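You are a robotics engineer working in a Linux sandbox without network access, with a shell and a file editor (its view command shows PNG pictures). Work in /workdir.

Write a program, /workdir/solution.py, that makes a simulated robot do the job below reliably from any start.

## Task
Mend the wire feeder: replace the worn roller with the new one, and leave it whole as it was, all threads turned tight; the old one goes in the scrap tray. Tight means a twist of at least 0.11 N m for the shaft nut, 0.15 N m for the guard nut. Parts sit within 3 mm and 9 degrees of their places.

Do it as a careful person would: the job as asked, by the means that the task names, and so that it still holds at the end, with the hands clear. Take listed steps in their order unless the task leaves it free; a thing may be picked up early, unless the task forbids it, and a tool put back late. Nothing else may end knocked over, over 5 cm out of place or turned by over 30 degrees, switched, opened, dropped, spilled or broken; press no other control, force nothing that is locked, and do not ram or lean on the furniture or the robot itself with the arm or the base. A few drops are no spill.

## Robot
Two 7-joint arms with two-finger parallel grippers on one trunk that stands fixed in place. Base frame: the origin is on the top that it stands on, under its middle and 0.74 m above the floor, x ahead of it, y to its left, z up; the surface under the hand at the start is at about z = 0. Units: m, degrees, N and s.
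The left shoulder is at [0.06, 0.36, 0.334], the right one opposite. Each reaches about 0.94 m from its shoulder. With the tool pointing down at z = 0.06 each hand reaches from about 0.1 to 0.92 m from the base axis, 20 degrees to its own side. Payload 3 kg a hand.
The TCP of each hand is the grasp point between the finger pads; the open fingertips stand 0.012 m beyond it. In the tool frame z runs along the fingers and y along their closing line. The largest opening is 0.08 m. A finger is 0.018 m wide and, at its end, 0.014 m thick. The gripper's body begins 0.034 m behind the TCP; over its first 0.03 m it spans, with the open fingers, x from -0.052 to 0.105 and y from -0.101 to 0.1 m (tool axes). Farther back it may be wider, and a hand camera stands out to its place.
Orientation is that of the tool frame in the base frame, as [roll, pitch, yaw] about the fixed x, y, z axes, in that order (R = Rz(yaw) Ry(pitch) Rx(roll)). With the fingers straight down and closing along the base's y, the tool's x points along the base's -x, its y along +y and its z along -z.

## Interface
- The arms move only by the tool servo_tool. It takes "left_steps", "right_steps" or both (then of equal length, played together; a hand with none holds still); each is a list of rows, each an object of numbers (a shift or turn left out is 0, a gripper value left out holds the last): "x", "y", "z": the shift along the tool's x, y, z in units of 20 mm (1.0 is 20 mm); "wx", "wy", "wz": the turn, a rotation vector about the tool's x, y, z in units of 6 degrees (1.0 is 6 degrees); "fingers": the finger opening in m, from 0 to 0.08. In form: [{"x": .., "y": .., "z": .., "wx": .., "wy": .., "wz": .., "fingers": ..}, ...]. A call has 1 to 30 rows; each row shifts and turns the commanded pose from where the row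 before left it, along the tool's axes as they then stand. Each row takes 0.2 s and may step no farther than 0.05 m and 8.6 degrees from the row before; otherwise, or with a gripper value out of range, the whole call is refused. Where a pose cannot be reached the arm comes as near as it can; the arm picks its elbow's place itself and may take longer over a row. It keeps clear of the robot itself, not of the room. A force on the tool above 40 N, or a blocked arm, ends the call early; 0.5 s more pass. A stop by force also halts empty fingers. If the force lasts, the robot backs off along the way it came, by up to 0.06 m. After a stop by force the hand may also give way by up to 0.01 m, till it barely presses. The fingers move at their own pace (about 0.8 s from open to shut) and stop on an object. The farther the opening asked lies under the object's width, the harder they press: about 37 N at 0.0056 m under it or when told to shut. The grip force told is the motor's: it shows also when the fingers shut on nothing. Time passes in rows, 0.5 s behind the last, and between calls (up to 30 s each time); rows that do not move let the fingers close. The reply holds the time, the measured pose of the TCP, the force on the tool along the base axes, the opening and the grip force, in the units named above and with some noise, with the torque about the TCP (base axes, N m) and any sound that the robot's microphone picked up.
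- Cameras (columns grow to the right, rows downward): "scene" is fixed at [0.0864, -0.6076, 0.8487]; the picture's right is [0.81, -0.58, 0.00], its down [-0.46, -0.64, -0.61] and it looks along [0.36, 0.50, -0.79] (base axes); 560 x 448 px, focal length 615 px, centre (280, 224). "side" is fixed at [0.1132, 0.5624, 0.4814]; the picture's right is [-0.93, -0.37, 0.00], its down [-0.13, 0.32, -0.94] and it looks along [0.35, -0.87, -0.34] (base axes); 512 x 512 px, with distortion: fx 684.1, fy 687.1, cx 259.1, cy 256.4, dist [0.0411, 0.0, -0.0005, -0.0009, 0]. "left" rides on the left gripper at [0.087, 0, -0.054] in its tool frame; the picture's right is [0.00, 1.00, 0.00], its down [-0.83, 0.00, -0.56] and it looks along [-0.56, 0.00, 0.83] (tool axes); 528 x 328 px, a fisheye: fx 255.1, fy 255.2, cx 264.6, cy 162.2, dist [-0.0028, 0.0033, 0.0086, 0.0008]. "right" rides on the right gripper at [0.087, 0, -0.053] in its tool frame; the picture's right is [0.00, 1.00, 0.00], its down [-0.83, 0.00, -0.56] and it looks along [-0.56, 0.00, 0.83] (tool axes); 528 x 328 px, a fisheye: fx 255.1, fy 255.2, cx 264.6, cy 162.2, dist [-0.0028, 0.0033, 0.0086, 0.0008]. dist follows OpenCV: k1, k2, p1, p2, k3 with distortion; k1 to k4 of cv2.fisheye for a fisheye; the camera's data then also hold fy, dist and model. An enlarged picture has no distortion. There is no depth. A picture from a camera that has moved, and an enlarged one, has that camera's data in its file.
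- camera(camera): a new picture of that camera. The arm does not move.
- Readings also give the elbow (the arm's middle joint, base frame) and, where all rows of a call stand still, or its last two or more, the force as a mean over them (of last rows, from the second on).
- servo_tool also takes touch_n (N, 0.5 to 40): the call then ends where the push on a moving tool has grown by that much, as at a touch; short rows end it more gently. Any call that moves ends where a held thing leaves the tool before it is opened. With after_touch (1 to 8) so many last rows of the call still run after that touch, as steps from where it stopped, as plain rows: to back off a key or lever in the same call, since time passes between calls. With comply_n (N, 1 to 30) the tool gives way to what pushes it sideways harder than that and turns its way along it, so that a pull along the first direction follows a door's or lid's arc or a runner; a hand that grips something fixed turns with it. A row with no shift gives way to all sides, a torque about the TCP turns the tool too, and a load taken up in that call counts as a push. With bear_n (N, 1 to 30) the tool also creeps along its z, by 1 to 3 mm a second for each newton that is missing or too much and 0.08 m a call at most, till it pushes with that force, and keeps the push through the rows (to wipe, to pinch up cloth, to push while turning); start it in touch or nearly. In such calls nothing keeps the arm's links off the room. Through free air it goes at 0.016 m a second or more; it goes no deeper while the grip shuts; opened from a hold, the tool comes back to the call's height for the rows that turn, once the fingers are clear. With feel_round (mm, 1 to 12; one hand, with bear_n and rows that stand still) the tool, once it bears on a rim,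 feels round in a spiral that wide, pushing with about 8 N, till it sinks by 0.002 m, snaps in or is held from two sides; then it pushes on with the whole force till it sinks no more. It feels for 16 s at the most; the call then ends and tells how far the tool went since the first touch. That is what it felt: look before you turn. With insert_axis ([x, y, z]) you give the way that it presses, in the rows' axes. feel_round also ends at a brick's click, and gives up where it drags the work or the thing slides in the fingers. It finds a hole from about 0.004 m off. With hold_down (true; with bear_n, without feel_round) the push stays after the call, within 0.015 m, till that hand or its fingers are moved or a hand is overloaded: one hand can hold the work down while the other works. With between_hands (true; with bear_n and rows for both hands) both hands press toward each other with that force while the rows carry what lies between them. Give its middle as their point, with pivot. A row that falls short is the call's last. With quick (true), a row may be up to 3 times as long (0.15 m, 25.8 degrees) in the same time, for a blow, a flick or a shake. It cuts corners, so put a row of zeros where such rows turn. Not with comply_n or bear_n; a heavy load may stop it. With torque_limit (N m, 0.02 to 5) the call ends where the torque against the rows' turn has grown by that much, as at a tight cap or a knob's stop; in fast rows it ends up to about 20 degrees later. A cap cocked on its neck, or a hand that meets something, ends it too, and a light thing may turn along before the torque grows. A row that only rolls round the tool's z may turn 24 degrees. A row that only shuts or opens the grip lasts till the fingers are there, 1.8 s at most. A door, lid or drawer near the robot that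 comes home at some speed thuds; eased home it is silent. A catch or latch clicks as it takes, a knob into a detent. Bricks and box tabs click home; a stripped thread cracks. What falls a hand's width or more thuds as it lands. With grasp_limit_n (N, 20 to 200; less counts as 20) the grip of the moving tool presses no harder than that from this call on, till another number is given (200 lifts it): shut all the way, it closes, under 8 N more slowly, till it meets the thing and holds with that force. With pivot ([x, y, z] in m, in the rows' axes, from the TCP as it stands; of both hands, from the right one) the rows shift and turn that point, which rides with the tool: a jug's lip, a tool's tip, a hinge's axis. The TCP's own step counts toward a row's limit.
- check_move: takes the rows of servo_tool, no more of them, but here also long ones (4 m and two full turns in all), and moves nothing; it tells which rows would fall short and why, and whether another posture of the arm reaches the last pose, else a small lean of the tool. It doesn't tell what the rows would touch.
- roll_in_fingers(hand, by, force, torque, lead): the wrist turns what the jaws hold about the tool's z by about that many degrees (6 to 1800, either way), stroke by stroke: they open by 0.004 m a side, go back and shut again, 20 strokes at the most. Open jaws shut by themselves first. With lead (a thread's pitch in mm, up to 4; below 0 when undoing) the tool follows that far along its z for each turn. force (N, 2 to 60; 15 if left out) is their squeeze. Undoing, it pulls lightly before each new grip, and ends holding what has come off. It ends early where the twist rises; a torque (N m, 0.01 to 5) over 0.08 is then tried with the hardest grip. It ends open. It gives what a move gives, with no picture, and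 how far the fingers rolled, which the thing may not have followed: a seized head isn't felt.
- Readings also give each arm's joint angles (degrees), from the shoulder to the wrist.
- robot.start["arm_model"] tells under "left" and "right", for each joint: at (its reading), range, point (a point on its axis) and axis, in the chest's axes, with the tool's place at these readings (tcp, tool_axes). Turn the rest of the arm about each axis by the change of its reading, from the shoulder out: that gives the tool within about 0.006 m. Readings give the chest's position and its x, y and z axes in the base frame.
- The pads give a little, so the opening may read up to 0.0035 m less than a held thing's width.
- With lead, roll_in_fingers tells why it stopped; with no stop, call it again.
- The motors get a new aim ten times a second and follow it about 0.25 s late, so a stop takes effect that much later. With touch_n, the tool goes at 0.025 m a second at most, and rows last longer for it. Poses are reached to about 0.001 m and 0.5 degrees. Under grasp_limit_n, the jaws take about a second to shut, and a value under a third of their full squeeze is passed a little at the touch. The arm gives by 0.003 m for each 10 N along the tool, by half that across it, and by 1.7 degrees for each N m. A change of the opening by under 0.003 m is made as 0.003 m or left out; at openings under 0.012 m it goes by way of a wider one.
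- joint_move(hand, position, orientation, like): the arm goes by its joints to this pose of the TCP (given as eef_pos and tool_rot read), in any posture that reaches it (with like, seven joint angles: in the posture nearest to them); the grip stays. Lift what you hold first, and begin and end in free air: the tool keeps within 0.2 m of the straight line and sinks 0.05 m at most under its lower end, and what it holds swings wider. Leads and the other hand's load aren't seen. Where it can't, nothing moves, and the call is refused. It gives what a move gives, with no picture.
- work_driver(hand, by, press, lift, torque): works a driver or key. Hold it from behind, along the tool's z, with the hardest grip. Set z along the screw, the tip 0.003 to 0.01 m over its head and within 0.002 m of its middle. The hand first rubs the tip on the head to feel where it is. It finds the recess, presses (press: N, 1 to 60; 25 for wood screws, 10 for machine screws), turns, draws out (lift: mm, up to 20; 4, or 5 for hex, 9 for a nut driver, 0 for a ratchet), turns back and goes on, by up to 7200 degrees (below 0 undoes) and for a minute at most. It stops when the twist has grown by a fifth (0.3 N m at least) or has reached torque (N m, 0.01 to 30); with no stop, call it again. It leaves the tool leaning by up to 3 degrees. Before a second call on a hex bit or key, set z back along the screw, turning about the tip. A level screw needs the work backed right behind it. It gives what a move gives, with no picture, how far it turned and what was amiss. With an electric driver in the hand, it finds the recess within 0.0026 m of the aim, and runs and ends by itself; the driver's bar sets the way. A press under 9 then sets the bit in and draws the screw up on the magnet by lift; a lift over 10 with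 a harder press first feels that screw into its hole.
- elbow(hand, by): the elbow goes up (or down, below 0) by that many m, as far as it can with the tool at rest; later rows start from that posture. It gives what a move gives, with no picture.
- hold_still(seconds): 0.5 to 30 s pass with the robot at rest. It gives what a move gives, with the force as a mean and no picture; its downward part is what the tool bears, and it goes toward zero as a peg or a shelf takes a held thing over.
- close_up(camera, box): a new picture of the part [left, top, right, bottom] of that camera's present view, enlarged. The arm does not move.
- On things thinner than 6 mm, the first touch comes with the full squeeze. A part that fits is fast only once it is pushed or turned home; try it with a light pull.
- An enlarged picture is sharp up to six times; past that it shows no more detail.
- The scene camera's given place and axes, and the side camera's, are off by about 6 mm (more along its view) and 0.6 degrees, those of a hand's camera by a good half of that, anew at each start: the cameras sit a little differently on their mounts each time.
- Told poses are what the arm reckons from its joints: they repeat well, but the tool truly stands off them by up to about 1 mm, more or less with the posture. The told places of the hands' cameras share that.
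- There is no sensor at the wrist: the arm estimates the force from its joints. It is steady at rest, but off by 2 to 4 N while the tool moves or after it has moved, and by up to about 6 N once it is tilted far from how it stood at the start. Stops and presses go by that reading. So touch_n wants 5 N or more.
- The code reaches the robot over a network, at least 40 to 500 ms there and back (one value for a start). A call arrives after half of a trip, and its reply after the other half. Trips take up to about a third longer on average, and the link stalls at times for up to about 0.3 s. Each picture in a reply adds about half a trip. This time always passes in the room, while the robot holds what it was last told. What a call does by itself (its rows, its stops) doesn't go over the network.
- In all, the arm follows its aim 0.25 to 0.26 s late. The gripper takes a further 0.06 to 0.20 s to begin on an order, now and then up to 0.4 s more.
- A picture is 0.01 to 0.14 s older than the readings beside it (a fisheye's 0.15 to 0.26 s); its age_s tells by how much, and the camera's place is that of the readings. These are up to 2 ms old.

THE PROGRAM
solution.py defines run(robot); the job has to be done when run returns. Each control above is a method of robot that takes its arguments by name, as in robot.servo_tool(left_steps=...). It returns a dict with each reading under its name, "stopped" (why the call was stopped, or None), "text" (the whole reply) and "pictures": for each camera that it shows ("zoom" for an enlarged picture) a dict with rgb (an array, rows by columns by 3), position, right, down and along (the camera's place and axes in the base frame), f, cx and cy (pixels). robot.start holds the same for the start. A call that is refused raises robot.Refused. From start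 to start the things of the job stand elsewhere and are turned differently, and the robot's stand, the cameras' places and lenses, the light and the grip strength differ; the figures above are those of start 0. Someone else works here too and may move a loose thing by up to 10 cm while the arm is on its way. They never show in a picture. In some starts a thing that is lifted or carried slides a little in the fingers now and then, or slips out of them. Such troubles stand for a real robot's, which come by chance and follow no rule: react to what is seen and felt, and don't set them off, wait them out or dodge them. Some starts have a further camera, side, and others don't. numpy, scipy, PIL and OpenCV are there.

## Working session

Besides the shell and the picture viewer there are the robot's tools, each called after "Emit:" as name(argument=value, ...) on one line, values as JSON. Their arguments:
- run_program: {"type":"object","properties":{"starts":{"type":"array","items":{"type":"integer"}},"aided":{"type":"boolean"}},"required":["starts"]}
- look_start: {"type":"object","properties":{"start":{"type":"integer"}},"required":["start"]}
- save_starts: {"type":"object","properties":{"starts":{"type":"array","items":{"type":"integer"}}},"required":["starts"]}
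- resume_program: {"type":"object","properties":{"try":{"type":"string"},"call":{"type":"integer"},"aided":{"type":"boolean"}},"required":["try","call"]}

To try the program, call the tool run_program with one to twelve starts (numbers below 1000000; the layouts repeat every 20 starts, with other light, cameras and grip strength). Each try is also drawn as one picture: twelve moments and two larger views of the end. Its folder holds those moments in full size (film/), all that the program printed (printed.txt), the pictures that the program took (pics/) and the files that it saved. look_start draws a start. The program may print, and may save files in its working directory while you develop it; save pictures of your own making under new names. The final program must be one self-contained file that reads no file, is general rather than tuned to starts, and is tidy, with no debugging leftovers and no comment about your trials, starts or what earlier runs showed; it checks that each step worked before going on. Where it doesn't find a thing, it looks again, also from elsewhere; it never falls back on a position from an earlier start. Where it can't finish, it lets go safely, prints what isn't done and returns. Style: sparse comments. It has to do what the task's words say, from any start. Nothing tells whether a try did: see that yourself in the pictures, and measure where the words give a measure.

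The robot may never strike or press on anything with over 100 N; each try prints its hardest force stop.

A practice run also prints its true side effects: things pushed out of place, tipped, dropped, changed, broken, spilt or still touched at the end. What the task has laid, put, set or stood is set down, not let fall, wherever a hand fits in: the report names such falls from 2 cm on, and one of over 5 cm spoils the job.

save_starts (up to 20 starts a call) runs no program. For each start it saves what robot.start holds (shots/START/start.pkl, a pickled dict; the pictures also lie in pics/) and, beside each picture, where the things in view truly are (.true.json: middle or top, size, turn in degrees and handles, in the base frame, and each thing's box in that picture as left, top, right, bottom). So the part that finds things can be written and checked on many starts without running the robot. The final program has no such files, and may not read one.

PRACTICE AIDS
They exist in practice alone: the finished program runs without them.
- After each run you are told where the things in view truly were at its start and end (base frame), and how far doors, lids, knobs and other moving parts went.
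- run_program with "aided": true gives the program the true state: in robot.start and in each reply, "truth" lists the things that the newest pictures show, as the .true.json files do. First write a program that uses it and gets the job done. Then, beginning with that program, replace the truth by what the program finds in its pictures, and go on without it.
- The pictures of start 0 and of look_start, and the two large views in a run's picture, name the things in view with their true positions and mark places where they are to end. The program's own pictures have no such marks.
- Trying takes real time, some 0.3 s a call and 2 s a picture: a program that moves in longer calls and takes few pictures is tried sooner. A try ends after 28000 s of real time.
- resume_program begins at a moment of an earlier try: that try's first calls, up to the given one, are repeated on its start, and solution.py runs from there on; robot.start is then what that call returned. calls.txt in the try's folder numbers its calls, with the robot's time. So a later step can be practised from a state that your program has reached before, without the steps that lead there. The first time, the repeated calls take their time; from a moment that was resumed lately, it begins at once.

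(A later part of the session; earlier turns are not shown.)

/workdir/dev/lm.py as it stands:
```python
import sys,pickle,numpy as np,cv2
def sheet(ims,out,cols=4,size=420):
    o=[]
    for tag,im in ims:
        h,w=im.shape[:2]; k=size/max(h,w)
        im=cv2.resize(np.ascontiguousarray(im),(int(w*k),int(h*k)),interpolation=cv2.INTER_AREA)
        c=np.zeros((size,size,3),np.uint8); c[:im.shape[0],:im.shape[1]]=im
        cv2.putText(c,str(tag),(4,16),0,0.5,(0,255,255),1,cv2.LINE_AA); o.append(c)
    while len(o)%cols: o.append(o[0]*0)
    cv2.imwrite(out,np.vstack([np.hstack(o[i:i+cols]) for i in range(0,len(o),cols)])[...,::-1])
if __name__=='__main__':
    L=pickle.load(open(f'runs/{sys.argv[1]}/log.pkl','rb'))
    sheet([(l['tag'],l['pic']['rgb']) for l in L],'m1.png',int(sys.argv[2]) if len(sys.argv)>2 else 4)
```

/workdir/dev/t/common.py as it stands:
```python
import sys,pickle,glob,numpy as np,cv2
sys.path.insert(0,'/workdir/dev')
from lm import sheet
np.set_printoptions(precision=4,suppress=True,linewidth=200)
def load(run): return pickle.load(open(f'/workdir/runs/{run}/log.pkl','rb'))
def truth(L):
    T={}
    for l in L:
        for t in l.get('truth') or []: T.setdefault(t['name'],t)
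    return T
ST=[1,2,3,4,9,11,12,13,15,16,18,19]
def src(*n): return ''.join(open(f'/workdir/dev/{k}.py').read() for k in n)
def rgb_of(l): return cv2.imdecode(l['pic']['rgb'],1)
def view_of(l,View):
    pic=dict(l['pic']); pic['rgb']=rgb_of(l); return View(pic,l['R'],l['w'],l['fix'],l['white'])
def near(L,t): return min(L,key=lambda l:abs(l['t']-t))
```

Emit:
run_program(starts=[120,121,122,123,125,126,127,128,130,133,134,136], aided=true)

```text
start 120: the program ran to its end; ended at 1195 s after 673 calls; force stops 1, the hardest at 40 N; side effects: wf yoke is still touched; picture: runs/033_start120/film.png
truly, at the start (base frame, m): new roller middle [0.288, -0.252, 0.008], turned 86.0 degrees; shaft collar middle [0.368, -0.13, 0.069], turned -90.0 degrees; pressure yoke middle [0.395, -0.13, 0.06], turned -90.0 degrees; roller guard middle [0.368, -0.13, 0.106], turned -90.0 degrees; shaft nut middle [0.368, -0.13, 0.082], turned -90.0 degrees; guard nut middle [0.368, -0.178, 0.109], turned -90.0 degrees; worn roller middle [0.368, -0.13, 0.057], turned -90.0 degrees; scrap top [0.377, -0.346, 0.004], turned -15.0 degrees; spool nut middle [0.38, 0.0, 0.098], turned -90.0 degrees; wire spool middle [0.38, 0.0, 0.068], turned -90.0 degrees; feeder leaflet middle [0.623, -0.209, 0.133], turned -88.0 degrees; scrap tray middle [0.377, -0.346, 0.015], turned -15.0 degrees; centre disc middle [0.475, 0.27, 0.014], turned 90.0 degrees
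truly, at the end (base frame, m): new roller middle [0.259, 0.062, 0.008], turned -164.0 degrees; shaft collar middle [0.379, 0.15, 0.004], turned -135.0 degrees; pressure yoke middle [0.3, -0.619, 0.36], turned -90.0 degrees; roller guard middle [0.234, -0.115, 0.011], turned -91.0 degrees; shaft nut middle [0.266, -0.01, 0.009], turned 4.0 degrees; guard nut middle [0.322, 0.117, 0.01], turned -33.0 degrees; worn roller middle [0.368, -0.13, 0.057], turned -90.0 degrees; scrap top [0.378, -0.346, 0.004], turned -15.0 degrees; spool nut middle [0.38, 0.0, 0.098], turned -90.0 degrees; wire spool middle [0.38, 0.0, 0.068], turned -90.0 degrees; stem sleeve middle [0.265, 0.26, 0.028], turned 90.0 degrees; stem sleeve middle [0.265, 0.315, 0.028], turned 90.0 degrees; stem parts board middle [0.375, 0.315, 0.011], turned -90.0 degrees; centre disc middle [0.475, 0.27, 0.014], turned 90.0 degrees; spoon leaf middle [0.325, 0.332, 0.034], turned -90.0 degrees; spoon leaf middle [0.395, 0.332, 0.034], turned -90.0 degrees
slip guard nut from z150 to [ -56 -139  -89] tilt 0; DONE [15]

start 121: the program ran to its end; ended at 1011 s after 613 calls; force stops 1, the hardest at 43 N; side effects: wf yoke is still touched; picture: runs/033_start121/film.png
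truly, at the start (base frame, m): new roller middle [0.208, -0.195, 0.008], turned -112.0 degrees; shaft collar middle [0.318, -0.23, 0.069], turned -90.0 degrees; pressure yoke middle [0.345, -0.23, 0.06], turned -90.0 degrees; roller guard middle [0.318, -0.23, 0.106], turned -90.0 degrees; shaft nut middle [0.318, -0.23, 0.082], turned -90.0 degrees; guard nut middle [0.318, -0.278, 0.109], turned -90.0 degrees; worn roller middle [0.318, -0.23, 0.057], turned -90.0 degrees; scrap top [0.273, -0.419, 0.004], turned -93.0 degrees; spool nut middle [0.33, -0.1, 0.098], turned -90.0 degrees; feeder leaflet middle [0.58, -0.18, 0.133], turned -94.0 degrees; wire spool middle [0.33, -0.1, 0.068], turned -90.0 degrees; centre disc middle [0.425, 0.17, 0.014], turned 90.0 degrees; scrap tray middle [0.273, -0.419, 0.015], turned -93.0 degrees; petal holder middle [0.425, 0.255, 0.019], turned -90.0 degrees; spoon leaf middle [0.345, 0.232, 0.034], turned -90.0 degrees; stem parts board middle [0.325, 0.215, 0.011], turned -90.0 degrees
truly, at the end (base frame, m): new roller middle [0.202, -0.186, 0.008], turned 179.0 degrees; shaft collar middle [0.218, -0.017, 0.004], turned -59.0 degrees; pressure yoke middle [0.3, -0.62, 0.36], turned -90.0 degrees; roller guard middle [0.145, -0.058, 0.011], turned 11.0 degrees; shaft nut middle [0.315, 0.069, 0.009], turned 1.0 degrees; guard nut middle [0.274, 0.014, 0.01], turned 180.0 degrees; worn roller middle [0.318, -0.23, 0.057], turned -90.0 degrees; scrap top [0.273, -0.419, 0.004], turned -93.0 degrees; spool nut middle [0.33, -0.1, 0.098], turned -90.0 degrees; wire spool middle [0.33, -0.1, 0.068], turned -90.0 degrees; stem sleeve middle [0.215, 0.16, 0.028], turned 90.0 degrees; stem sleeve middle [0.215, 0.215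, 0.028], turned 90.0 degrees; stem parts board middle [0.325, 0.215, 0.011], turned -90.0 degrees; centre disc middle [0.425, 0.17, 0.014], turned 90.0 degrees; spoon leaf middle [0.275, 0.232, 0.034], turned -90.0 degrees; spoon leaf middle [0.345, 0.232, 0.034], turned -90.0 degrees
the guard is out of reach; DONE [14]

start 122: the program ran to its end; ended at 1412 s after 747 calls; force stops 0; side effects: wf yoke is still touched; picture: runs/033_start122/film.png
truly, at the start (base frame, m): new roller middle [0.257, -0.205, 0.008], turned -129.0 degrees; shaft collar middle [0.368, -0.23, 0.069], turned -90.0 degrees; pressure yoke middle [0.395, -0.23, 0.06], turned -90.0 degrees; roller guard middle [0.368, -0.23, 0.106], turned -90.0 degrees; shaft nut middle [0.368, -0.23, 0.082], turned -90.0 degrees; guard nut middle [0.368, -0.278, 0.109], turned -90.0 degrees; worn roller middle [0.368, -0.23, 0.057], turned -90.0 degrees; scrap top [0.247, -0.44, 0.004], turned 167.0 degrees; feeder leaflet middle [0.603, -0.194, 0.133], turned -91.0 degrees; spool nut middle [0.38, -0.1, 0.098], turned -90.0 degrees; scrap tray middle [0.247, -0.44, 0.015], turned 167.0 degrees; wire spool middle [0.38, -0.1, 0.068], turned -90.0 degrees; centre disc middle [0.475, 0.17, 0.014], turned 90.0 degrees; petal holder middle [0.475, 0.255, 0.019], turned -90.0 degrees
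truly, at the end (base frame, m): new roller middle [0.258, -0.194, 0.008], turned -90.0 degrees; shaft collar middle [0.378, 0.077, 0.004], turned 57.0 degrees; pressure yoke middle [0.299, -0.62, 0.361], turned -90.0 degrees; roller guard middle [0.193, 0.047, 0.011], turned -92.0 degrees; shaft nut middle [0.338, 0.031, 0.009], turned 174.0 degrees; guard nut middle [0.257, -0.113, 0.01], turned 52.0 degrees; worn roller middle [0.368, -0.23, 0.057], turned -90.0 degrees; scrap top [0.247, -0.44, 0.004], turned 167.0 degrees; spool nut middle [0.38, -0.1, 0.098], turned -90.0 degrees; wire spool middle [0.38, -0.1, 0.068], turned -90.0 degrees; stem sleeve middle [0.265, 0.16, 0.028], turned 90.0 degrees; feeder leaflet middle [0.603, -0.194, 0.133], turned -91.0 degrees; stem sleeve middle [0.265, 0.215, 0.028], turned 90.0 degrees; scrap tray middle [0.247, -0.44, 0.015], turned 167.0 degrees; stem parts board middle [0.375, 0.215, 0.011], turned -90.0 degrees; centre disc middle [0.475, 0.17, 0.014], turned 90.0 degrees
slip yoke from z69 to [ 0  0 15] tilt 0; slip yoke from z71 to [ 0  0 15] tilt 0; slip guard nut from z27 to [-109  158  -89] tilt 0; the guard is out of reach; slip guard nut from z150 to [-108  157  -89] tilt 0; DONE [15]

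start 123: the program ran to its end; ended at 1106 s after 721 calls; force stops 0; side effects: wf yoke is still touched; picture: runs/033_start123/film.png
truly, at the start (base frame, m): new roller middle [0.383, -0.279, 0.008], turned -130.0 degrees; shaft collar middle [0.368, -0.13, 0.069], turned -90.0 degrees; pressure yoke middle [0.395, -0.13, 0.06], turned -90.0 degrees; roller guard middle [0.368, -0.13, 0.106], turned -90.0 degrees; shaft nut middle [0.368, -0.13, 0.082], turned -90.0 degrees; guard nut middle [0.368, -0.178, 0.109], turned -90.0 degrees; worn roller middle [0.368, -0.13, 0.057], turned -90.0 degrees; scrap top [0.235, -0.213, 0.004], turned 22.0 degrees; feeder leaflet middle [0.628, -0.114, 0.133], turned -91.0 degrees; spool nut middle [0.38, 0.0, 0.098], turned -90.0 degrees; wire spool middle [0.38, 0.0, 0.068], turned -90.0 degrees
truly, at the end (base frame, m): new roller middle [0.234, -0.105, 0.008], turned -83.0 degrees; shaft collar middle [0.266, 0.055, 0.004], turned -59.0 degrees; pressure yoke middle [0.3, -0.62, 0.36], turned -90.0 degrees; roller guard middle [0.227, -0.027, 0.011], turned 0.0 degrees; shaft nut middle [0.369, 0.135, 0.009], turned 21.0 degrees; guard nut middle [0.281, -0.091, 0.012], turned 123.0 degrees; worn roller middle [0.368, -0.13, 0.057], turned -90.0 degrees; scrap top [0.235, -0.213, 0.004], turned 22.0 degrees; spool nut middle [0.38, 0.0, 0.098], turned -90.0 degrees; wire spool middle [0.38, 0.0, 0.068], turned -90.0 degrees; scrap tray middle [0.235, -0.213, 0.015], turned 22.0 degrees; stem sleeve middle [0.265, 0.26, 0.028], turned 90.0 degrees; stem sleeve middle [0.265, 0.315, 0.028], turned 90.0 degrees; stem parts board middle [0.375, 0.315, 0.011], turned -90.0 degrees; feeder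 leaflet middle [0.628, -0.114, 0.133], turned -91.0 degrees; spoon leaf middle [0.325, 0.332, 0.034], turned -90.0 degrees
slip shaft nut from z39 to [  1 263 -64] tilt 0; slip guard nut from z150 to [-87  88 -86] tilt 90; odd landing; slip new roller from z91 to [-185   16  -41] tilt 0; slip new roller from z92 to [-188   17  -41] tilt 0; DONE [14]

start 125: the program ran to its end; ended at 1046 s after 609 calls; force stops 0; side effects: wf yoke is still touched; picture: runs/033_start125/film.png
truly, at the start (base frame, m): new roller middle [0.2, -0.186, 0.008], turned -96.0 degrees; shaft collar middle [0.368, -0.13, 0.069], turned -90.0 degrees; pressure yoke middle [0.395, -0.13, 0.06], turned -90.0 degrees; roller guard middle [0.368, -0.13, 0.106], turned -90.0 degrees; shaft nut middle [0.368, -0.13, 0.082], turned -90.0 degrees; guard nut middle [0.368, -0.178, 0.109], turned -90.0 degrees; worn roller middle [0.368, -0.13, 0.057], turned -90.0 degrees; scrap top [0.406, -0.324, 0.004], turned 86.0 degrees; feeder leaflet middle [0.617, -0.069, 0.133], turned -91.0 degrees; spool nut middle [0.38, 0.0, 0.098], turned -90.0 degrees; wire spool middle [0.38, 0.0, 0.068], turned -90.0 degrees; scrap tray middle [0.406, -0.324, 0.015], turned 86.0 degrees
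truly, at the end (base frame, m): new roller middle [0.258, -0.21, 0.008], turned -121.0 degrees; shaft collar middle [0.371, 0.135, 0.004], turned -89.0 degrees; pressure yoke middle [0.3, -0.62, 0.36], turned -90.0 degrees; roller guard middle [0.228, -0.066, 0.011], turned 1.0 degrees; shaft nut middle [0.258, 0.013, 0.009], turned 119.0 degrees; guard nut middle [0.266, -0.145, 0.01], turned -43.0 degrees; worn roller middle [0.368, -0.13, 0.057], turned -90.0 degrees; scrap top [0.406, -0.324, 0.004], turned 86.0 degrees; spool nut middle [0.38, 0.0, 0.098], turned -90.0 degrees; wire spool middle [0.38, 0.0, 0.068], turned -90.0 degrees; scrap tray middle [0.406, -0.324, 0.015], turned 86.0 degrees; feeder leaflet middle [0.617, -0.069, 0.133], turned -91.0 degrees; stem sleeve middle [0.265, 0.26, 0.028], turned 90.0 degrees
DONE [15]

start 126: the program ran to its end; ended at 293 s after 172 calls; force stops 0; side effects: none; picture: runs/033_start126/film.png
truly, at the start (base frame, m): new roller middle [0.185, -0.142, 0.008], turned -163.0 degrees; shaft collar middle [0.368, -0.13, 0.069], turned -90.0 degrees; pressure yoke middle [0.395, -0.13, 0.06], turned -90.0 degrees; roller guard middle [0.368, -0.13, 0.106], turned -90.0 degrees; shaft nut middle [0.368, -0.13, 0.082], turned -90.0 degrees; guard nut middle [0.368, -0.178, 0.109], turned -90.0 degrees; worn roller middle [0.368, -0.13, 0.057], turned -90.0 degrees; scrap top [0.357, -0.325, 0.004], turned 48.0 degrees; feeder leaflet middle [0.587, -0.114, 0.133], turned -77.0 degrees; spool nut middle [0.38, 0.0, 0.098], turned -90.0 degrees; wire spool middle [0.38, 0.0, 0.068], turned -90.0 degrees; scrap tray middle [0.357, -0.325, 0.015], turned 48.0 degrees; centre disc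 middle [0.475, 0.27, 0.014], turned 90.0 degrees
truly, at the end (base frame, m): new roller middle [0.185, -0.142, 0.008], turned -163.0 degrees; shaft collar middle [0.368, -0.13, 0.069], turned -90.0 degrees; pressure yoke middle [0.246, -0.079, 0.014], turned -112.0 degrees; roller guard middle [0.215, -0.057, 0.011], turned -2.0 degrees; shaft nut middle [0.368, -0.13, 0.082], turned -90.0 degrees; guard nut middle [0.257, -0.13, 0.01], turned -128.0 degrees; worn roller middle [0.368, -0.13, 0.057], turned -90.0 degrees; scrap top [0.357, -0.325, 0.004], turned 48.0 degrees; spool nut middle [0.38, 0.0, 0.098], turned -90.0 degrees; wire spool middle [0.38, 0.0, 0.068], turned -90.0 degrees; scrap tray middle [0.357, -0.325, 0.015], turned 48.0 degrees; feeder leaflet middle [0.587, -0.114, 0.133], turned -77.0 degrees; stem sleeve middle [0.265, 0.26, 0.028], turned 90.0 degrees; stem sleeve middle [0.265, 0.315, 0.028], turned 90.0 degrees; centre disc middle [0.475, 0.27, 0.014], turned 90.0 degrees; stem parts board middle [0.375, 0.315, 0.011], turned -90.0 degrees
slip yoke from z143 to [-149   51  -31] tilt 58; FAIL Stuck('odd landing')

start 127: the program ran to its end; ended at 1293 s after 750 calls; force stops 0; side effects: wf yoke is still touched; picture: runs/033_start127/film.png
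truly, at the start (base frame, m): new roller middle [0.282, -0.353, 0.008], turned 31.0 degrees; shaft collar middle [0.368, -0.13, 0.069], turned -90.0 degrees; pressure yoke middle [0.395, -0.13, 0.06], turned -90.0 degrees; roller guard middle [0.368, -0.13, 0.106], turned -90.0 degrees; shaft nut middle [0.368, -0.13, 0.082], turned -90.0 degrees; guard nut middle [0.368, -0.178, 0.109], turned -90.0 degrees; worn roller middle [0.368, -0.13, 0.057], turned -90.0 degrees; scrap top [0.408, -0.329, 0.004], turned -96.0 degrees; feeder leaflet middle [0.636, -0.154, 0.133], turned -88.0 degrees; spool nut middle [0.38, 0.0, 0.098], turned -90.0 degrees; wire spool middle [0.38, 0.0, 0.068], turned -90.0 degrees; scrap tray middle [0.408, -0.329, 0.015], turned -96.0 degrees; centre disc middle [0.475, 0.27, 0.014], turned 90.0 degrees
truly, at the end (base frame, m): new roller middle [0.251, -0.21, 0.008], turned 60.0 degrees; shaft collar middle [0.37, 0.135, 0.004], turned -90.0 degrees; pressure yoke middle [0.3, -0.619, 0.357], turned -90.0 degrees; roller guard middle [0.227, -0.066, 0.011], turned -179.0 degrees; shaft nut middle [0.258, 0.022, 0.009], turned 125.0 degrees; guard nut middle [0.266, -0.146, 0.01], turned 166.0 degrees; worn roller middle [0.368, -0.13, 0.057], turned -90.0 degrees; scrap top [0.408, -0.329, 0.004], turned -96.0 degrees; spool nut middle [0.38, 0.0, 0.098], turned -90.0 degrees; wire spool middle [0.38, 0.0, 0.068], turned -90.0 degrees; scrap tray middle [0.408, -0.329, 0.015], turned -96.0 degrees; feeder leaflet middle [0.636, -0.154, 0.133], turned -88.0 degrees; stem sleeve middle [0.265, 0.26, 0.028], turned 90.0 degrees
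slip new roller from z96 to [-107  -71  -41] tilt 0; slip collar from z39 to [  3 264 -61] tilt 0; DONE [16]

start 128: the program ran to its end; ended at 1136 s after 634 calls; force stops 0; side effects: wf yoke is still touched; picture: runs/033_start128/film.png
truly, at the start (base frame, m): new roller middle [0.257, -0.166, 0.008], turned 91.0 degrees; shaft collar middle [0.368, -0.13, 0.069], turned -90.0 degrees; pressure yoke middle [0.395, -0.13, 0.06], turned -90.0 degrees; roller guard middle [0.368, -0.13, 0.106], turned -90.0 degrees; shaft nut middle [0.368, -0.13, 0.082], turned -90.0 degrees; guard nut middle [0.368, -0.178, 0.109], turned -90.0 degrees; worn roller middle [0.368, -0.13, 0.057], turned -90.0 degrees; scrap top [0.43, -0.339, 0.004], turned -88.0 degrees; feeder leaflet middle [0.623, -0.002, 0.133], turned -91.0 degrees; scrap tray middle [0.43, -0.339, 0.015], turned -88.0 degrees; spool nut middle [0.38, 0.0, 0.098], turned -90.0 degrees; wire spool middle [0.38, 0.0, 0.068], turned -90.0 degrees
truly, at the end (base frame, m): new roller middle [0.259, -0.17, 0.008], turned -31.0 degrees; shaft collar middle [0.273, -0.107, 0.004], turned 3.0 degrees; pressure yoke middle [0.299, -0.621, 0.359], turned -90.0 degrees; roller guard middle [0.226, -0.034, 0.011], turned 0.0 degrees; shaft nut middle [0.37, 0.135, 0.009], turned 29.0 degrees; guard nut middle [0.258, 0.047, 0.01], turned 79.0 degrees; worn roller middle [0.368, -0.13, 0.057], turned -90.0 degrees; scrap top [0.43, -0.339, 0.004], turned -88.0 degrees; spool nut middle [0.38, 0.0, 0.098], turned -90.0 degrees; wire spool middle [0.38, 0.0, 0.068], turned -90.0 degrees; stem sleeve middle [0.265, 0.26, 0.028], turned 90.0 degrees; stem sleeve middle [0.265,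 0.315, 0.028], turned 90.0 degrees; stem parts board middle [0.375, 0.315, 0.011], turned -90.0 degrees; spoon leaf middle [0.325, 0.332, 0.034], turned -90.0 degrees; centre disc middle [0.475, 0.27, 0.014], turned 90.0 degrees; stem sleeve middle [0.265, 0.37, 0.028], turned 90.0 degrees
DONE [15]

start 130: the program ran to its end; ended at 1040 s after 648 calls; force stops 0; side effects: wf yoke is still touched; picture: runs/033_start130/film.png
truly, at the start (base frame, m): new roller middle [0.38, -0.301, 0.008], turned 132.0 degrees; shaft collar middle [0.368, -0.13, 0.069], turned -90.0 degrees; pressure yoke middle [0.395, -0.13, 0.06], turned -90.0 degrees; roller guard middle [0.368, -0.13, 0.106], turned -90.0 degrees; shaft nut middle [0.368, -0.13, 0.082], turned -90.0 degrees; guard nut middle [0.368, -0.178, 0.109], turned -90.0 degrees; worn roller middle [0.368, -0.13, 0.057], turned -90.0 degrees; scrap top [0.258, -0.31, 0.004], turned -4.0 degrees; feeder leaflet middle [0.585, -0.07, 0.133], turned -78.0 degrees; spool nut middle [0.38, 0.0, 0.098], turned -90.0 degrees; scrap tray middle [0.258, -0.31, 0.015], turned -4.0 degrees; wire spool middle [0.38, 0.0, 0.068], turned -90.0 degrees
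truly, at the end (base frame, m): new roller middle [0.298, 0.118, 0.008], turned 89.0 degrees; shaft collar middle [0.37, 0.134, 0.004], turned -89.0 degrees; pressure yoke middle [0.299, -0.62, 0.36], turned -90.0 degrees; roller guard middle [0.226, -0.067, 0.011], turned -180.0 degrees; shaft nut middle [0.258, 0.022, 0.009], turned 107.0 degrees; guard nut middle [0.258, -0.155, 0.01], turned -117.0 degrees; worn roller middle [0.368, -0.13, 0.057], turned -90.0 degrees; scrap top [0.258, -0.31, 0.004], turned -4.0 degrees; spool nut middle [0.38, 0.0, 0.098], turned -90.0 degrees; wire spool middle [0.38, 0.0, 0.068], turned -90.0 degrees; scrap tray middle [0.258, -0.31, 0.015], turned -4.0 degrees; feeder leaflet middle [0.585, -0.07, 0.133], turned -78.0 degrees; stem sleeve middle [0.265, 0.26, 0.028], turned 90.0 degrees
slip yoke from z63 to [ 0  0 15] tilt 0; DONE [15]

start 133: the program ran to its end; ended at 1044 s after 630 calls; force stops 0; side effects: wf yoke is still touched; picture: runs/033_start133/film.png
truly, at the start (base frame, m): new roller middle [0.305, -0.339, 0.008], turned -82.0 degrees; shaft collar middle [0.368, -0.13, 0.069], turned -90.0 degrees; pressure yoke middle [0.395, -0.13, 0.06], turned -90.0 degrees; roller guard middle [0.368, -0.13, 0.106], turned -90.0 degrees; shaft nut middle [0.368, -0.13, 0.082], turned -90.0 degrees; guard nut middle [0.368, -0.178, 0.109], turned -90.0 degrees; worn roller middle [0.368, -0.13, 0.057], turned -90.0 degrees; scrap top [0.414, -0.301, 0.004], turned -79.0 degrees; feeder leaflet middle [0.641, -0.115, 0.133], turned -88.0 degrees; spool nut middle [0.38, 0.0, 0.098], turned -90.0 degrees; wire spool middle [0.38, 0.0, 0.068], turned -90.0 degrees; scrap tray middle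 [0.414, -0.301, 0.015], turned -79.0 degrees
truly, at the end (base frame, m): new roller middle [0.194, -0.154, 0.008], turned 0.0 degrees; shaft collar middle [0.37, 0.136, 0.004], turned -90.0 degrees; pressure yoke middle [0.3, -0.62, 0.36], turned -90.0 degrees; roller guard middle [0.227, -0.073, 0.011], turned 0.0 degrees; shaft nut middle [0.257, 0.024, 0.009], turned 106.0 degrees; guard nut middle [0.265, -0.153, 0.01], turned 156.0 degrees; worn roller middle [0.368, -0.13, 0.057], turned -90.0 degrees; scrap top [0.414, -0.301, 0.004], turned -79.0 degrees; spool nut middle [0.38, 0.0, 0.098], turned -90.0 degrees; wire spool middle [0.38, 0.0, 0.068], turned -90.0 degrees; scrap tray middle [0.414, -0.301, 0.015], turned -79.0 degrees; feeder leaflet middle [0.641, -0.115, 0.133], turned -88.0 degrees; stem sleeve middle [0.265, 0.26, 0.028], turned 90.0 degrees
DONE [15]

start 134: the program ran to its end; ended at 1097 s after 621 calls; force stops 0; side effects: wf yoke is still touched; picture: runs/033_start134/film.png
truly, at the start (base frame, m): new roller middle [0.27, -0.193, 0.008], turned 76.0 degrees; shaft collar middle [0.368, -0.13, 0.069], turned -90.0 degrees; pressure yoke middle [0.395, -0.13, 0.06], turned -90.0 degrees; roller guard middle [0.368, -0.13, 0.106], turned -90.0 degrees; shaft nut middle [0.368, -0.13, 0.082], turned -90.0 degrees; guard nut middle [0.368, -0.178, 0.109], turned -90.0 degrees; worn roller middle [0.368, -0.13, 0.057], turned -90.0 degrees; scrap top [0.33, -0.322, 0.004], turned -35.0 degrees; feeder leaflet middle [0.598, -0.128, 0.133], turned -96.0 degrees; spool nut middle [0.38, 0.0, 0.098], turned -90.0 degrees; wire spool middle [0.38, 0.0, 0.068], turned -90.0 degrees; scrap tray middle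 [0.33, -0.322, 0.015], turned -35.0 degrees
truly, at the end (base frame, m): new roller middle [0.259, -0.194, 0.008], turned -30.0 degrees; shaft collar middle [0.37, 0.134, 0.004], turned -89.0 degrees; pressure yoke middle [0.3, -0.62, 0.361], turned -90.0 degrees; roller guard middle [0.227, -0.058, 0.011], turned 0.0 degrees; shaft nut middle [0.258, 0.03, 0.009], turned 75.0 degrees; guard nut middle [0.265, -0.13, 0.01], turned -149.0 degrees; worn roller middle [0.368, -0.13, 0.057], turned -90.0 degrees; scrap top [0.33, -0.322, 0.004], turned -35.0 degrees; spool nut middle [0.38, 0.0, 0.098], turned -90.0 degrees; wire spool middle [0.38, 0.0, 0.068], turned -90.0 degrees; scrap tray middle [0.33, -0.322, 0.015], turned -35.0 degrees; feeder leaflet middle [0.598, -0.128, 0.133], turned -96.0 degrees; stem sleeve middle [0.265, 0.26, 0.028], turned 90.0 degrees
DONE [15]

start 136: the program ran to its end; ended at 988 s after 594 calls; force stops 0; side effects: wf yoke is still touched; picture: runs/033_start136/film.png
truly, at the start (base frame, m): new roller middle [0.464, -0.16, 0.008], turned -20.0 degrees; shaft collar middle [0.368, -0.13, 0.069], turned -90.0 degrees; pressure yoke middle [0.395, -0.13, 0.06], turned -90.0 degrees; roller guard middle [0.368, -0.13, 0.106], turned -90.0 degrees; shaft nut middle [0.368, -0.13, 0.082], turned -90.0 degrees; guard nut middle [0.368, -0.178, 0.109], turned -90.0 degrees; worn roller middle [0.368, -0.13, 0.057], turned -90.0 degrees; scrap top [0.42, -0.306, 0.004], turned -93.0 degrees; feeder leaflet middle [0.614, -0.049, 0.133], turned -94.0 degrees; spool nut middle [0.38, 0.0, 0.098], turned -90.0 degrees; wire spool middle [0.38, 0.0, 0.068], turned -90.0 degrees; scrap tray middle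 [0.42, -0.306, 0.015], turned -93.0 degrees; centre disc middle [0.475, 0.27, 0.014], turned 90.0 degrees
truly, at the end (base frame, m): new roller middle [0.258, -0.211, 0.008], turned -29.0 degrees; shaft collar middle [0.369, 0.134, 0.004], turned -90.0 degrees; pressure yoke middle [0.298, -0.619, 0.36], turned -90.0 degrees; roller guard middle [0.227, -0.066, 0.011], turned 0.0 degrees; shaft nut middle [0.258, 0.013, 0.009], turned 107.0 degrees; guard nut middle [0.266, -0.146, 0.01], turned -171.0 degrees; worn roller middle [0.368, -0.13, 0.057], turned -90.0 degrees; scrap top [0.42, -0.306, 0.004], turned -93.0 degrees; spool nut middle [0.38, 0.0, 0.098], turned -90.0 degrees; wire spool middle [0.38, 0.0, 0.068], turned -90.0 degrees; scrap tray middle [0.42, -0.306, 0.015], turned -93.0 degrees; feeder leaflet middle [0.614, -0.049, 0.133], turned -94.0 degrees; stem sleeve middle [0.265, 0.26, 0.028], turned 90.0 degrees
DONE [15]
```

```bash
cd /workdir; for s in 120 121; do echo "-- $s"; grep -B5 -A2 "STOP.*force\|STOP.*block" runs/033_start$s/log.txt | sed 's/  */ /g' | cut -c1-175| head -12; done; for s in 122 130 126; do echo "-- $s"; grep -B3 "SLIP yoke" runs/033_start$s/log.txt | sed 's/  */ /g' | cut -c1-150; done; for s in 121 122; do grep -B7 "STUCK" runs/033_start$s/log.txt | sed 's/  */ /g' | cut -c1-170; done
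```

```text
-- 120
 387.4 swing_to [ 300. -620. 380.] y0/p0 -> True | tcp [ 299.9 -619.9 380.5] F [ 1.8 0.2 -1.8] w 0.0688
 387.4 > fit yoke #204
 387.4 > slide_on R yoke #204
 395.7 swing_to [ 395.6 -129.9 370. ] y-0/p0 -> True | tcp [ 395.6 -130.1 370.3] F [ 2.2 0.1 -1.3] w 0.0688
 405.8 lower 0.0758 -> True | tcp [ 395.1 -129.8 83.3] F [ 0.8 1. -0.4] w 0.0688
 412.3 #214 servo_tool STOP stopped in row 5 (right hand): the force on the tool passed its limit at 40 N (the readings are from after the stop); the commanded pose is now the
 413.6 lower 0.0758 -> True | tcp [ 394.4 -130. 82.2] F [ 1.4 1.6 -0.3] w 0.0688
 418.2 #216 servo_tool STOP stopped in row 5 (right hand): it sank and bears again, or is held from two sides; the commanded pose is now the measured one
-- 121
 173.6 close_on R yoke -> True | tcp [ 344.6 -230.1 80.1] F [1. 0.6 0.1] w 0.0694 | est [ 344.7 -230. 45. ] -0 true [ 345 -230 60] y-90.0 t0
 183.7 draw_up R yoke -> None | tcp [ 345.5 -229.7 171.5] F [ 1.4 -0.4 -1. ] w 0.0694 | est [ 344.7 -230. 45. ] -0 true [ 345 -230 152] y-90.0 t1
 188.5 > fit yoke #109
 188.5 > slide_on R yoke #109
 198.4 lower 0.0761 -> True | tcp [ 345.3 -230.1 96.2] F [-0.4 -2.1 -1.2] w 0.0694
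 205.3 #116 servo_tool STOP stopped in row 5 (right hand): the force on the tool passed its limit at 43 N (the readings are from after the stop); the commanded pose is now the
 206.1 lower 0.0761 -> True | tcp [ 345.6 -229.4 76.4] F [-8.4 -2.2 22.6] w 0.0694
 206.1 slide_on -> True | tcp [ 345.6 -229.4 76.4] F [-8.4 -2.2 22.6] w 0.0694 | est [ 344.7 -230. 45. ] -0 true [ 345 -230 60] y-90.0 t0
-- 122
 346.8 lower 0.0800 -> False | tcp [ 395.3 -230.8 79.8] F [1.7 0.5 1.6] w 0.08
 348.6 close_on R yoke -> True | tcp [ 395.3 -230. 80. ] F [-0.8 4.2 1.6] w 0.0694 | est [ 395.1 -230.7 45. ] -0 true [ 395 -230 60] y-90.0 t0
 353.2 #171 servo_tool STOP stopped in row 13 (right hand): the held thing left the tool; the commanded pose is now the measured one
 353.2 SLIP yoke [ 396.5 -231.1 69.8]
--
 457.4 lower 0.0800 -> False | tcp [ 395.1 -230.8 80. ] F [ 0.4 -0.2 2. ] w 0.08
 459.3 close_on R yoke -> True | tcp [ 394.8 -229.9 80.4] F [1.9 3.4 1.4] w 0.0694 | est [ 395.1 -230.7 45. ] -0 true [ 395 -230 60] y-90.0 t0
 464.1 #227 servo_tool STOP stopped in row 15 (right hand): the held thing left the tool; the commanded pose is now the measured one
 464.1 SLIP yoke [ 396.3 -231.1 71.8]
-- 130
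 365.9 lower 0.0800 -> False | tcp [ 395. -130. 80.5] F [ 0.6 0.6 -0.2] w 0.0801
 367.6 close_on R yoke -> True | tcp [ 395.1 -130. 79.7] F [1. 1.3 0.7] w 0.0695 | est [ 395.4 -129.8 45. ] 0 true [ 395 -130 60] y-90.0 t0
 370.7 #213 servo_tool STOP stopped in row 10 (right hand): the held thing left the tool; the commanded pose is now the measured one
 370.7 SLIP yoke [ 397. -129.9 63.9]
-- 126
 247.8 > slide_on R yoke #144
 255.4 swing_to [ 395.8 -130.1 370. ] y-0/p0 -> True | tcp [ 395.7 -130.3 370. ] F [-0.5 -0.8 0.5] w 0.0692
 257.4 #149 servo_tool STOP stopped in row 6 (right hand): the held thing left the tool; the commanded pose is now the measured one
 257.4 SLIP yoke [ 396. -131.1 143.9]
 940.6 choose L [48] guard -> ([177.7 -97.3 21. ] y0/p0 0.0273)
 951.7 swing_to [177.7 -97.3 220. ] y0/p0 -> True | tcp [178. -97.3 220.6] F [ 0.6 -1.4 -1.3] w 0.0275
 953.8 inspect L guard [177.7 -97.3 0. ] 0.0120 -> True | est [177.5 -97.3 0. ] 91 true [179 -97 11] y0.0 t0
 957.1 still_there L guard -> False | tcp [177.6 -97.2 53.4] F [-0.1 -2.2 -0.8] w 0.0275 | est [177.5 -97.3 0. ] 91 true [145 -58 11] y11.0 t0
 962.8 > search guard #579
 983.1 inspect L guard [327.5 -24. 0. ] 0.0200 -> True | est [330.1 -24.4 0. ] 90 true [145 -58 11] y11.0 t0
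 983.1 choose L [48] guard -> None
 983.1 STUCK the guard is out of reach
1247.9 choose L [48] guard -> ([250.2 -2.7 21. ] y-90/p0 0.0273)
1251.2 inspect L guard [250.3 -2.7 0. ] 0.0120 -> True | est [250.5 -2.5 0. ] -0 true [250 -2 11] y-90.0 t0
1255.5 still_there L guard -> False | tcp [250.3 -2.4 53.1] F [ 1.5 -0.6 0. ] w 0.027 | est [250.5 -2.5 0. ] -0 true [193 47 11] y-92.0 t0
1262.0 > search guard #660
1291.2 swing_to [375.5 -22.5 220. ] y-90/p0 -> True | tcp [375.1 -22.9 219.3] F [ 1.4 -0.2 0.7] w 0.0797
1293.9 inspect L guard [375.5 -22.5 0. ] 0.0200 -> True | est [382.7 -24.9 0. ] -90 true [193 47 11] y-92.0 t0
1293.9 choose L [48] guard -> None
1293.9 STUCK the guard is out of reach
```

```bash
cd /workdir; cat > dev/t/v6.py <<'E'
from common import *
ims=[]
L=load('033_start126'); ims+=[(int(l['t']),rgb_of(l)) for l in L[-3:]]; print(L[-1]['truth']['pressure yoke']); print(L[4]['truth']['pressure yoke'])
L=load('033_start123'); k=[l for l in L if l['args'] and l['truth']['guard nut']['tilt']>80][:1]; ims+=[(int(l['t']),rgb_of(l)) for l in k]; print(k[0]['truth']['guard nut'])
sheet(ims,'/workdir/m1.png',4,380)
E
cd dev/t; python3 v6.py
```

```text
{'name': 'pressure yoke', 'centre': [0.246, -0.079, 0.014], 'size': [0.07, 0.03, 0.03], 'yaw': -112.0, 'tilt': 58, 'foot_top_z': [-0.007, 0.035], 'c': array([ 0.246, -0.079,  0.014]), 't': 292.8}
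{'name': 'pressure yoke', 'centre': [0.395, -0.13, 0.06], 'size': [0.07, 0.03, 0.03], 'yaw': -90.0, 'tilt': 0, 'foot_top_z': [0.045, 0.076], 'c': array([ 0.395, -0.13 ,  0.06 ]), 't': 23.9}
{'name': 'guard nut', 'centre': [0.28, -0.09, 0.013], 'size': [0.024, 0.024, 0.019], 'yaw': 124.0, 'tilt': 90, 'foot_top_z': [-0.003, 0.028], 'c': array([ 0.28 , -0.09 ,  0.013]), 't': 856.7}
```

View /workdir/m1.png

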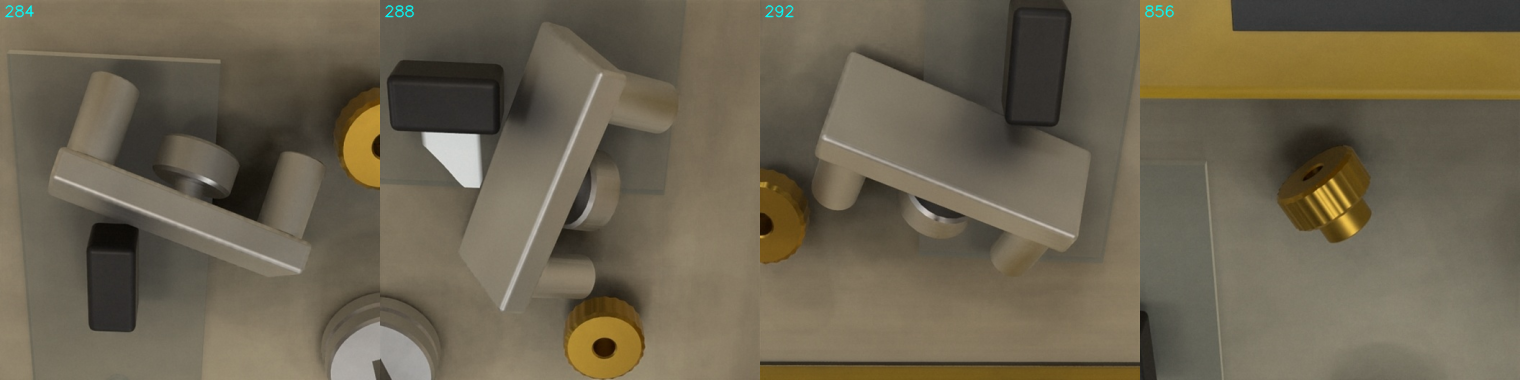

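```bash
cd /workdir; ls; ls dev dev/t; wc -l dev/*.py; ls runs | tail -20
```

```text
__pycache__
dev
lst.py
m1.png
m2.png
pics
runs
shots
solution.py
start0
dev:
a_head.py
b_view.py
c_find.py
d_part.py
e_arm.py
ed.py
f_room.py
g_job.py
kin.py
lg.sh
lib.py
lm.py
mk.sh
mont.py
old
t
x_rest.py
x_stress.py
x_yoke.py
z_dbg.py

dev/t:
common.py
v1.py
v2.py
v3.py
v4.py
v5.py
v6.py
v7.py
  111 dev/a_head.py
   57 dev/b_view.py
  171 dev/c_find.py
   65 dev/d_part.py
  171 dev/e_arm.py
   15 dev/ed.py
   87 dev/f_room.py
  495 dev/g_job.py
   53 dev/kin.py
   92 dev/lib.py
   13 dev/lm.py
   14 dev/mont.py
   23 dev/x_rest.py
   33 dev/x_stress.py
   15 dev/x_yoke.py
   88 dev/z_dbg.py
 1503 total
030_start100
030_start101
030_start102
030_start109
030_start111
030_start116
031_start0
032_start0
033_start120
033_start121
033_start122
033_start123
033_start125
033_start126
033_start127
033_start128
033_start130
033_start133
033_start134
033_start136
```

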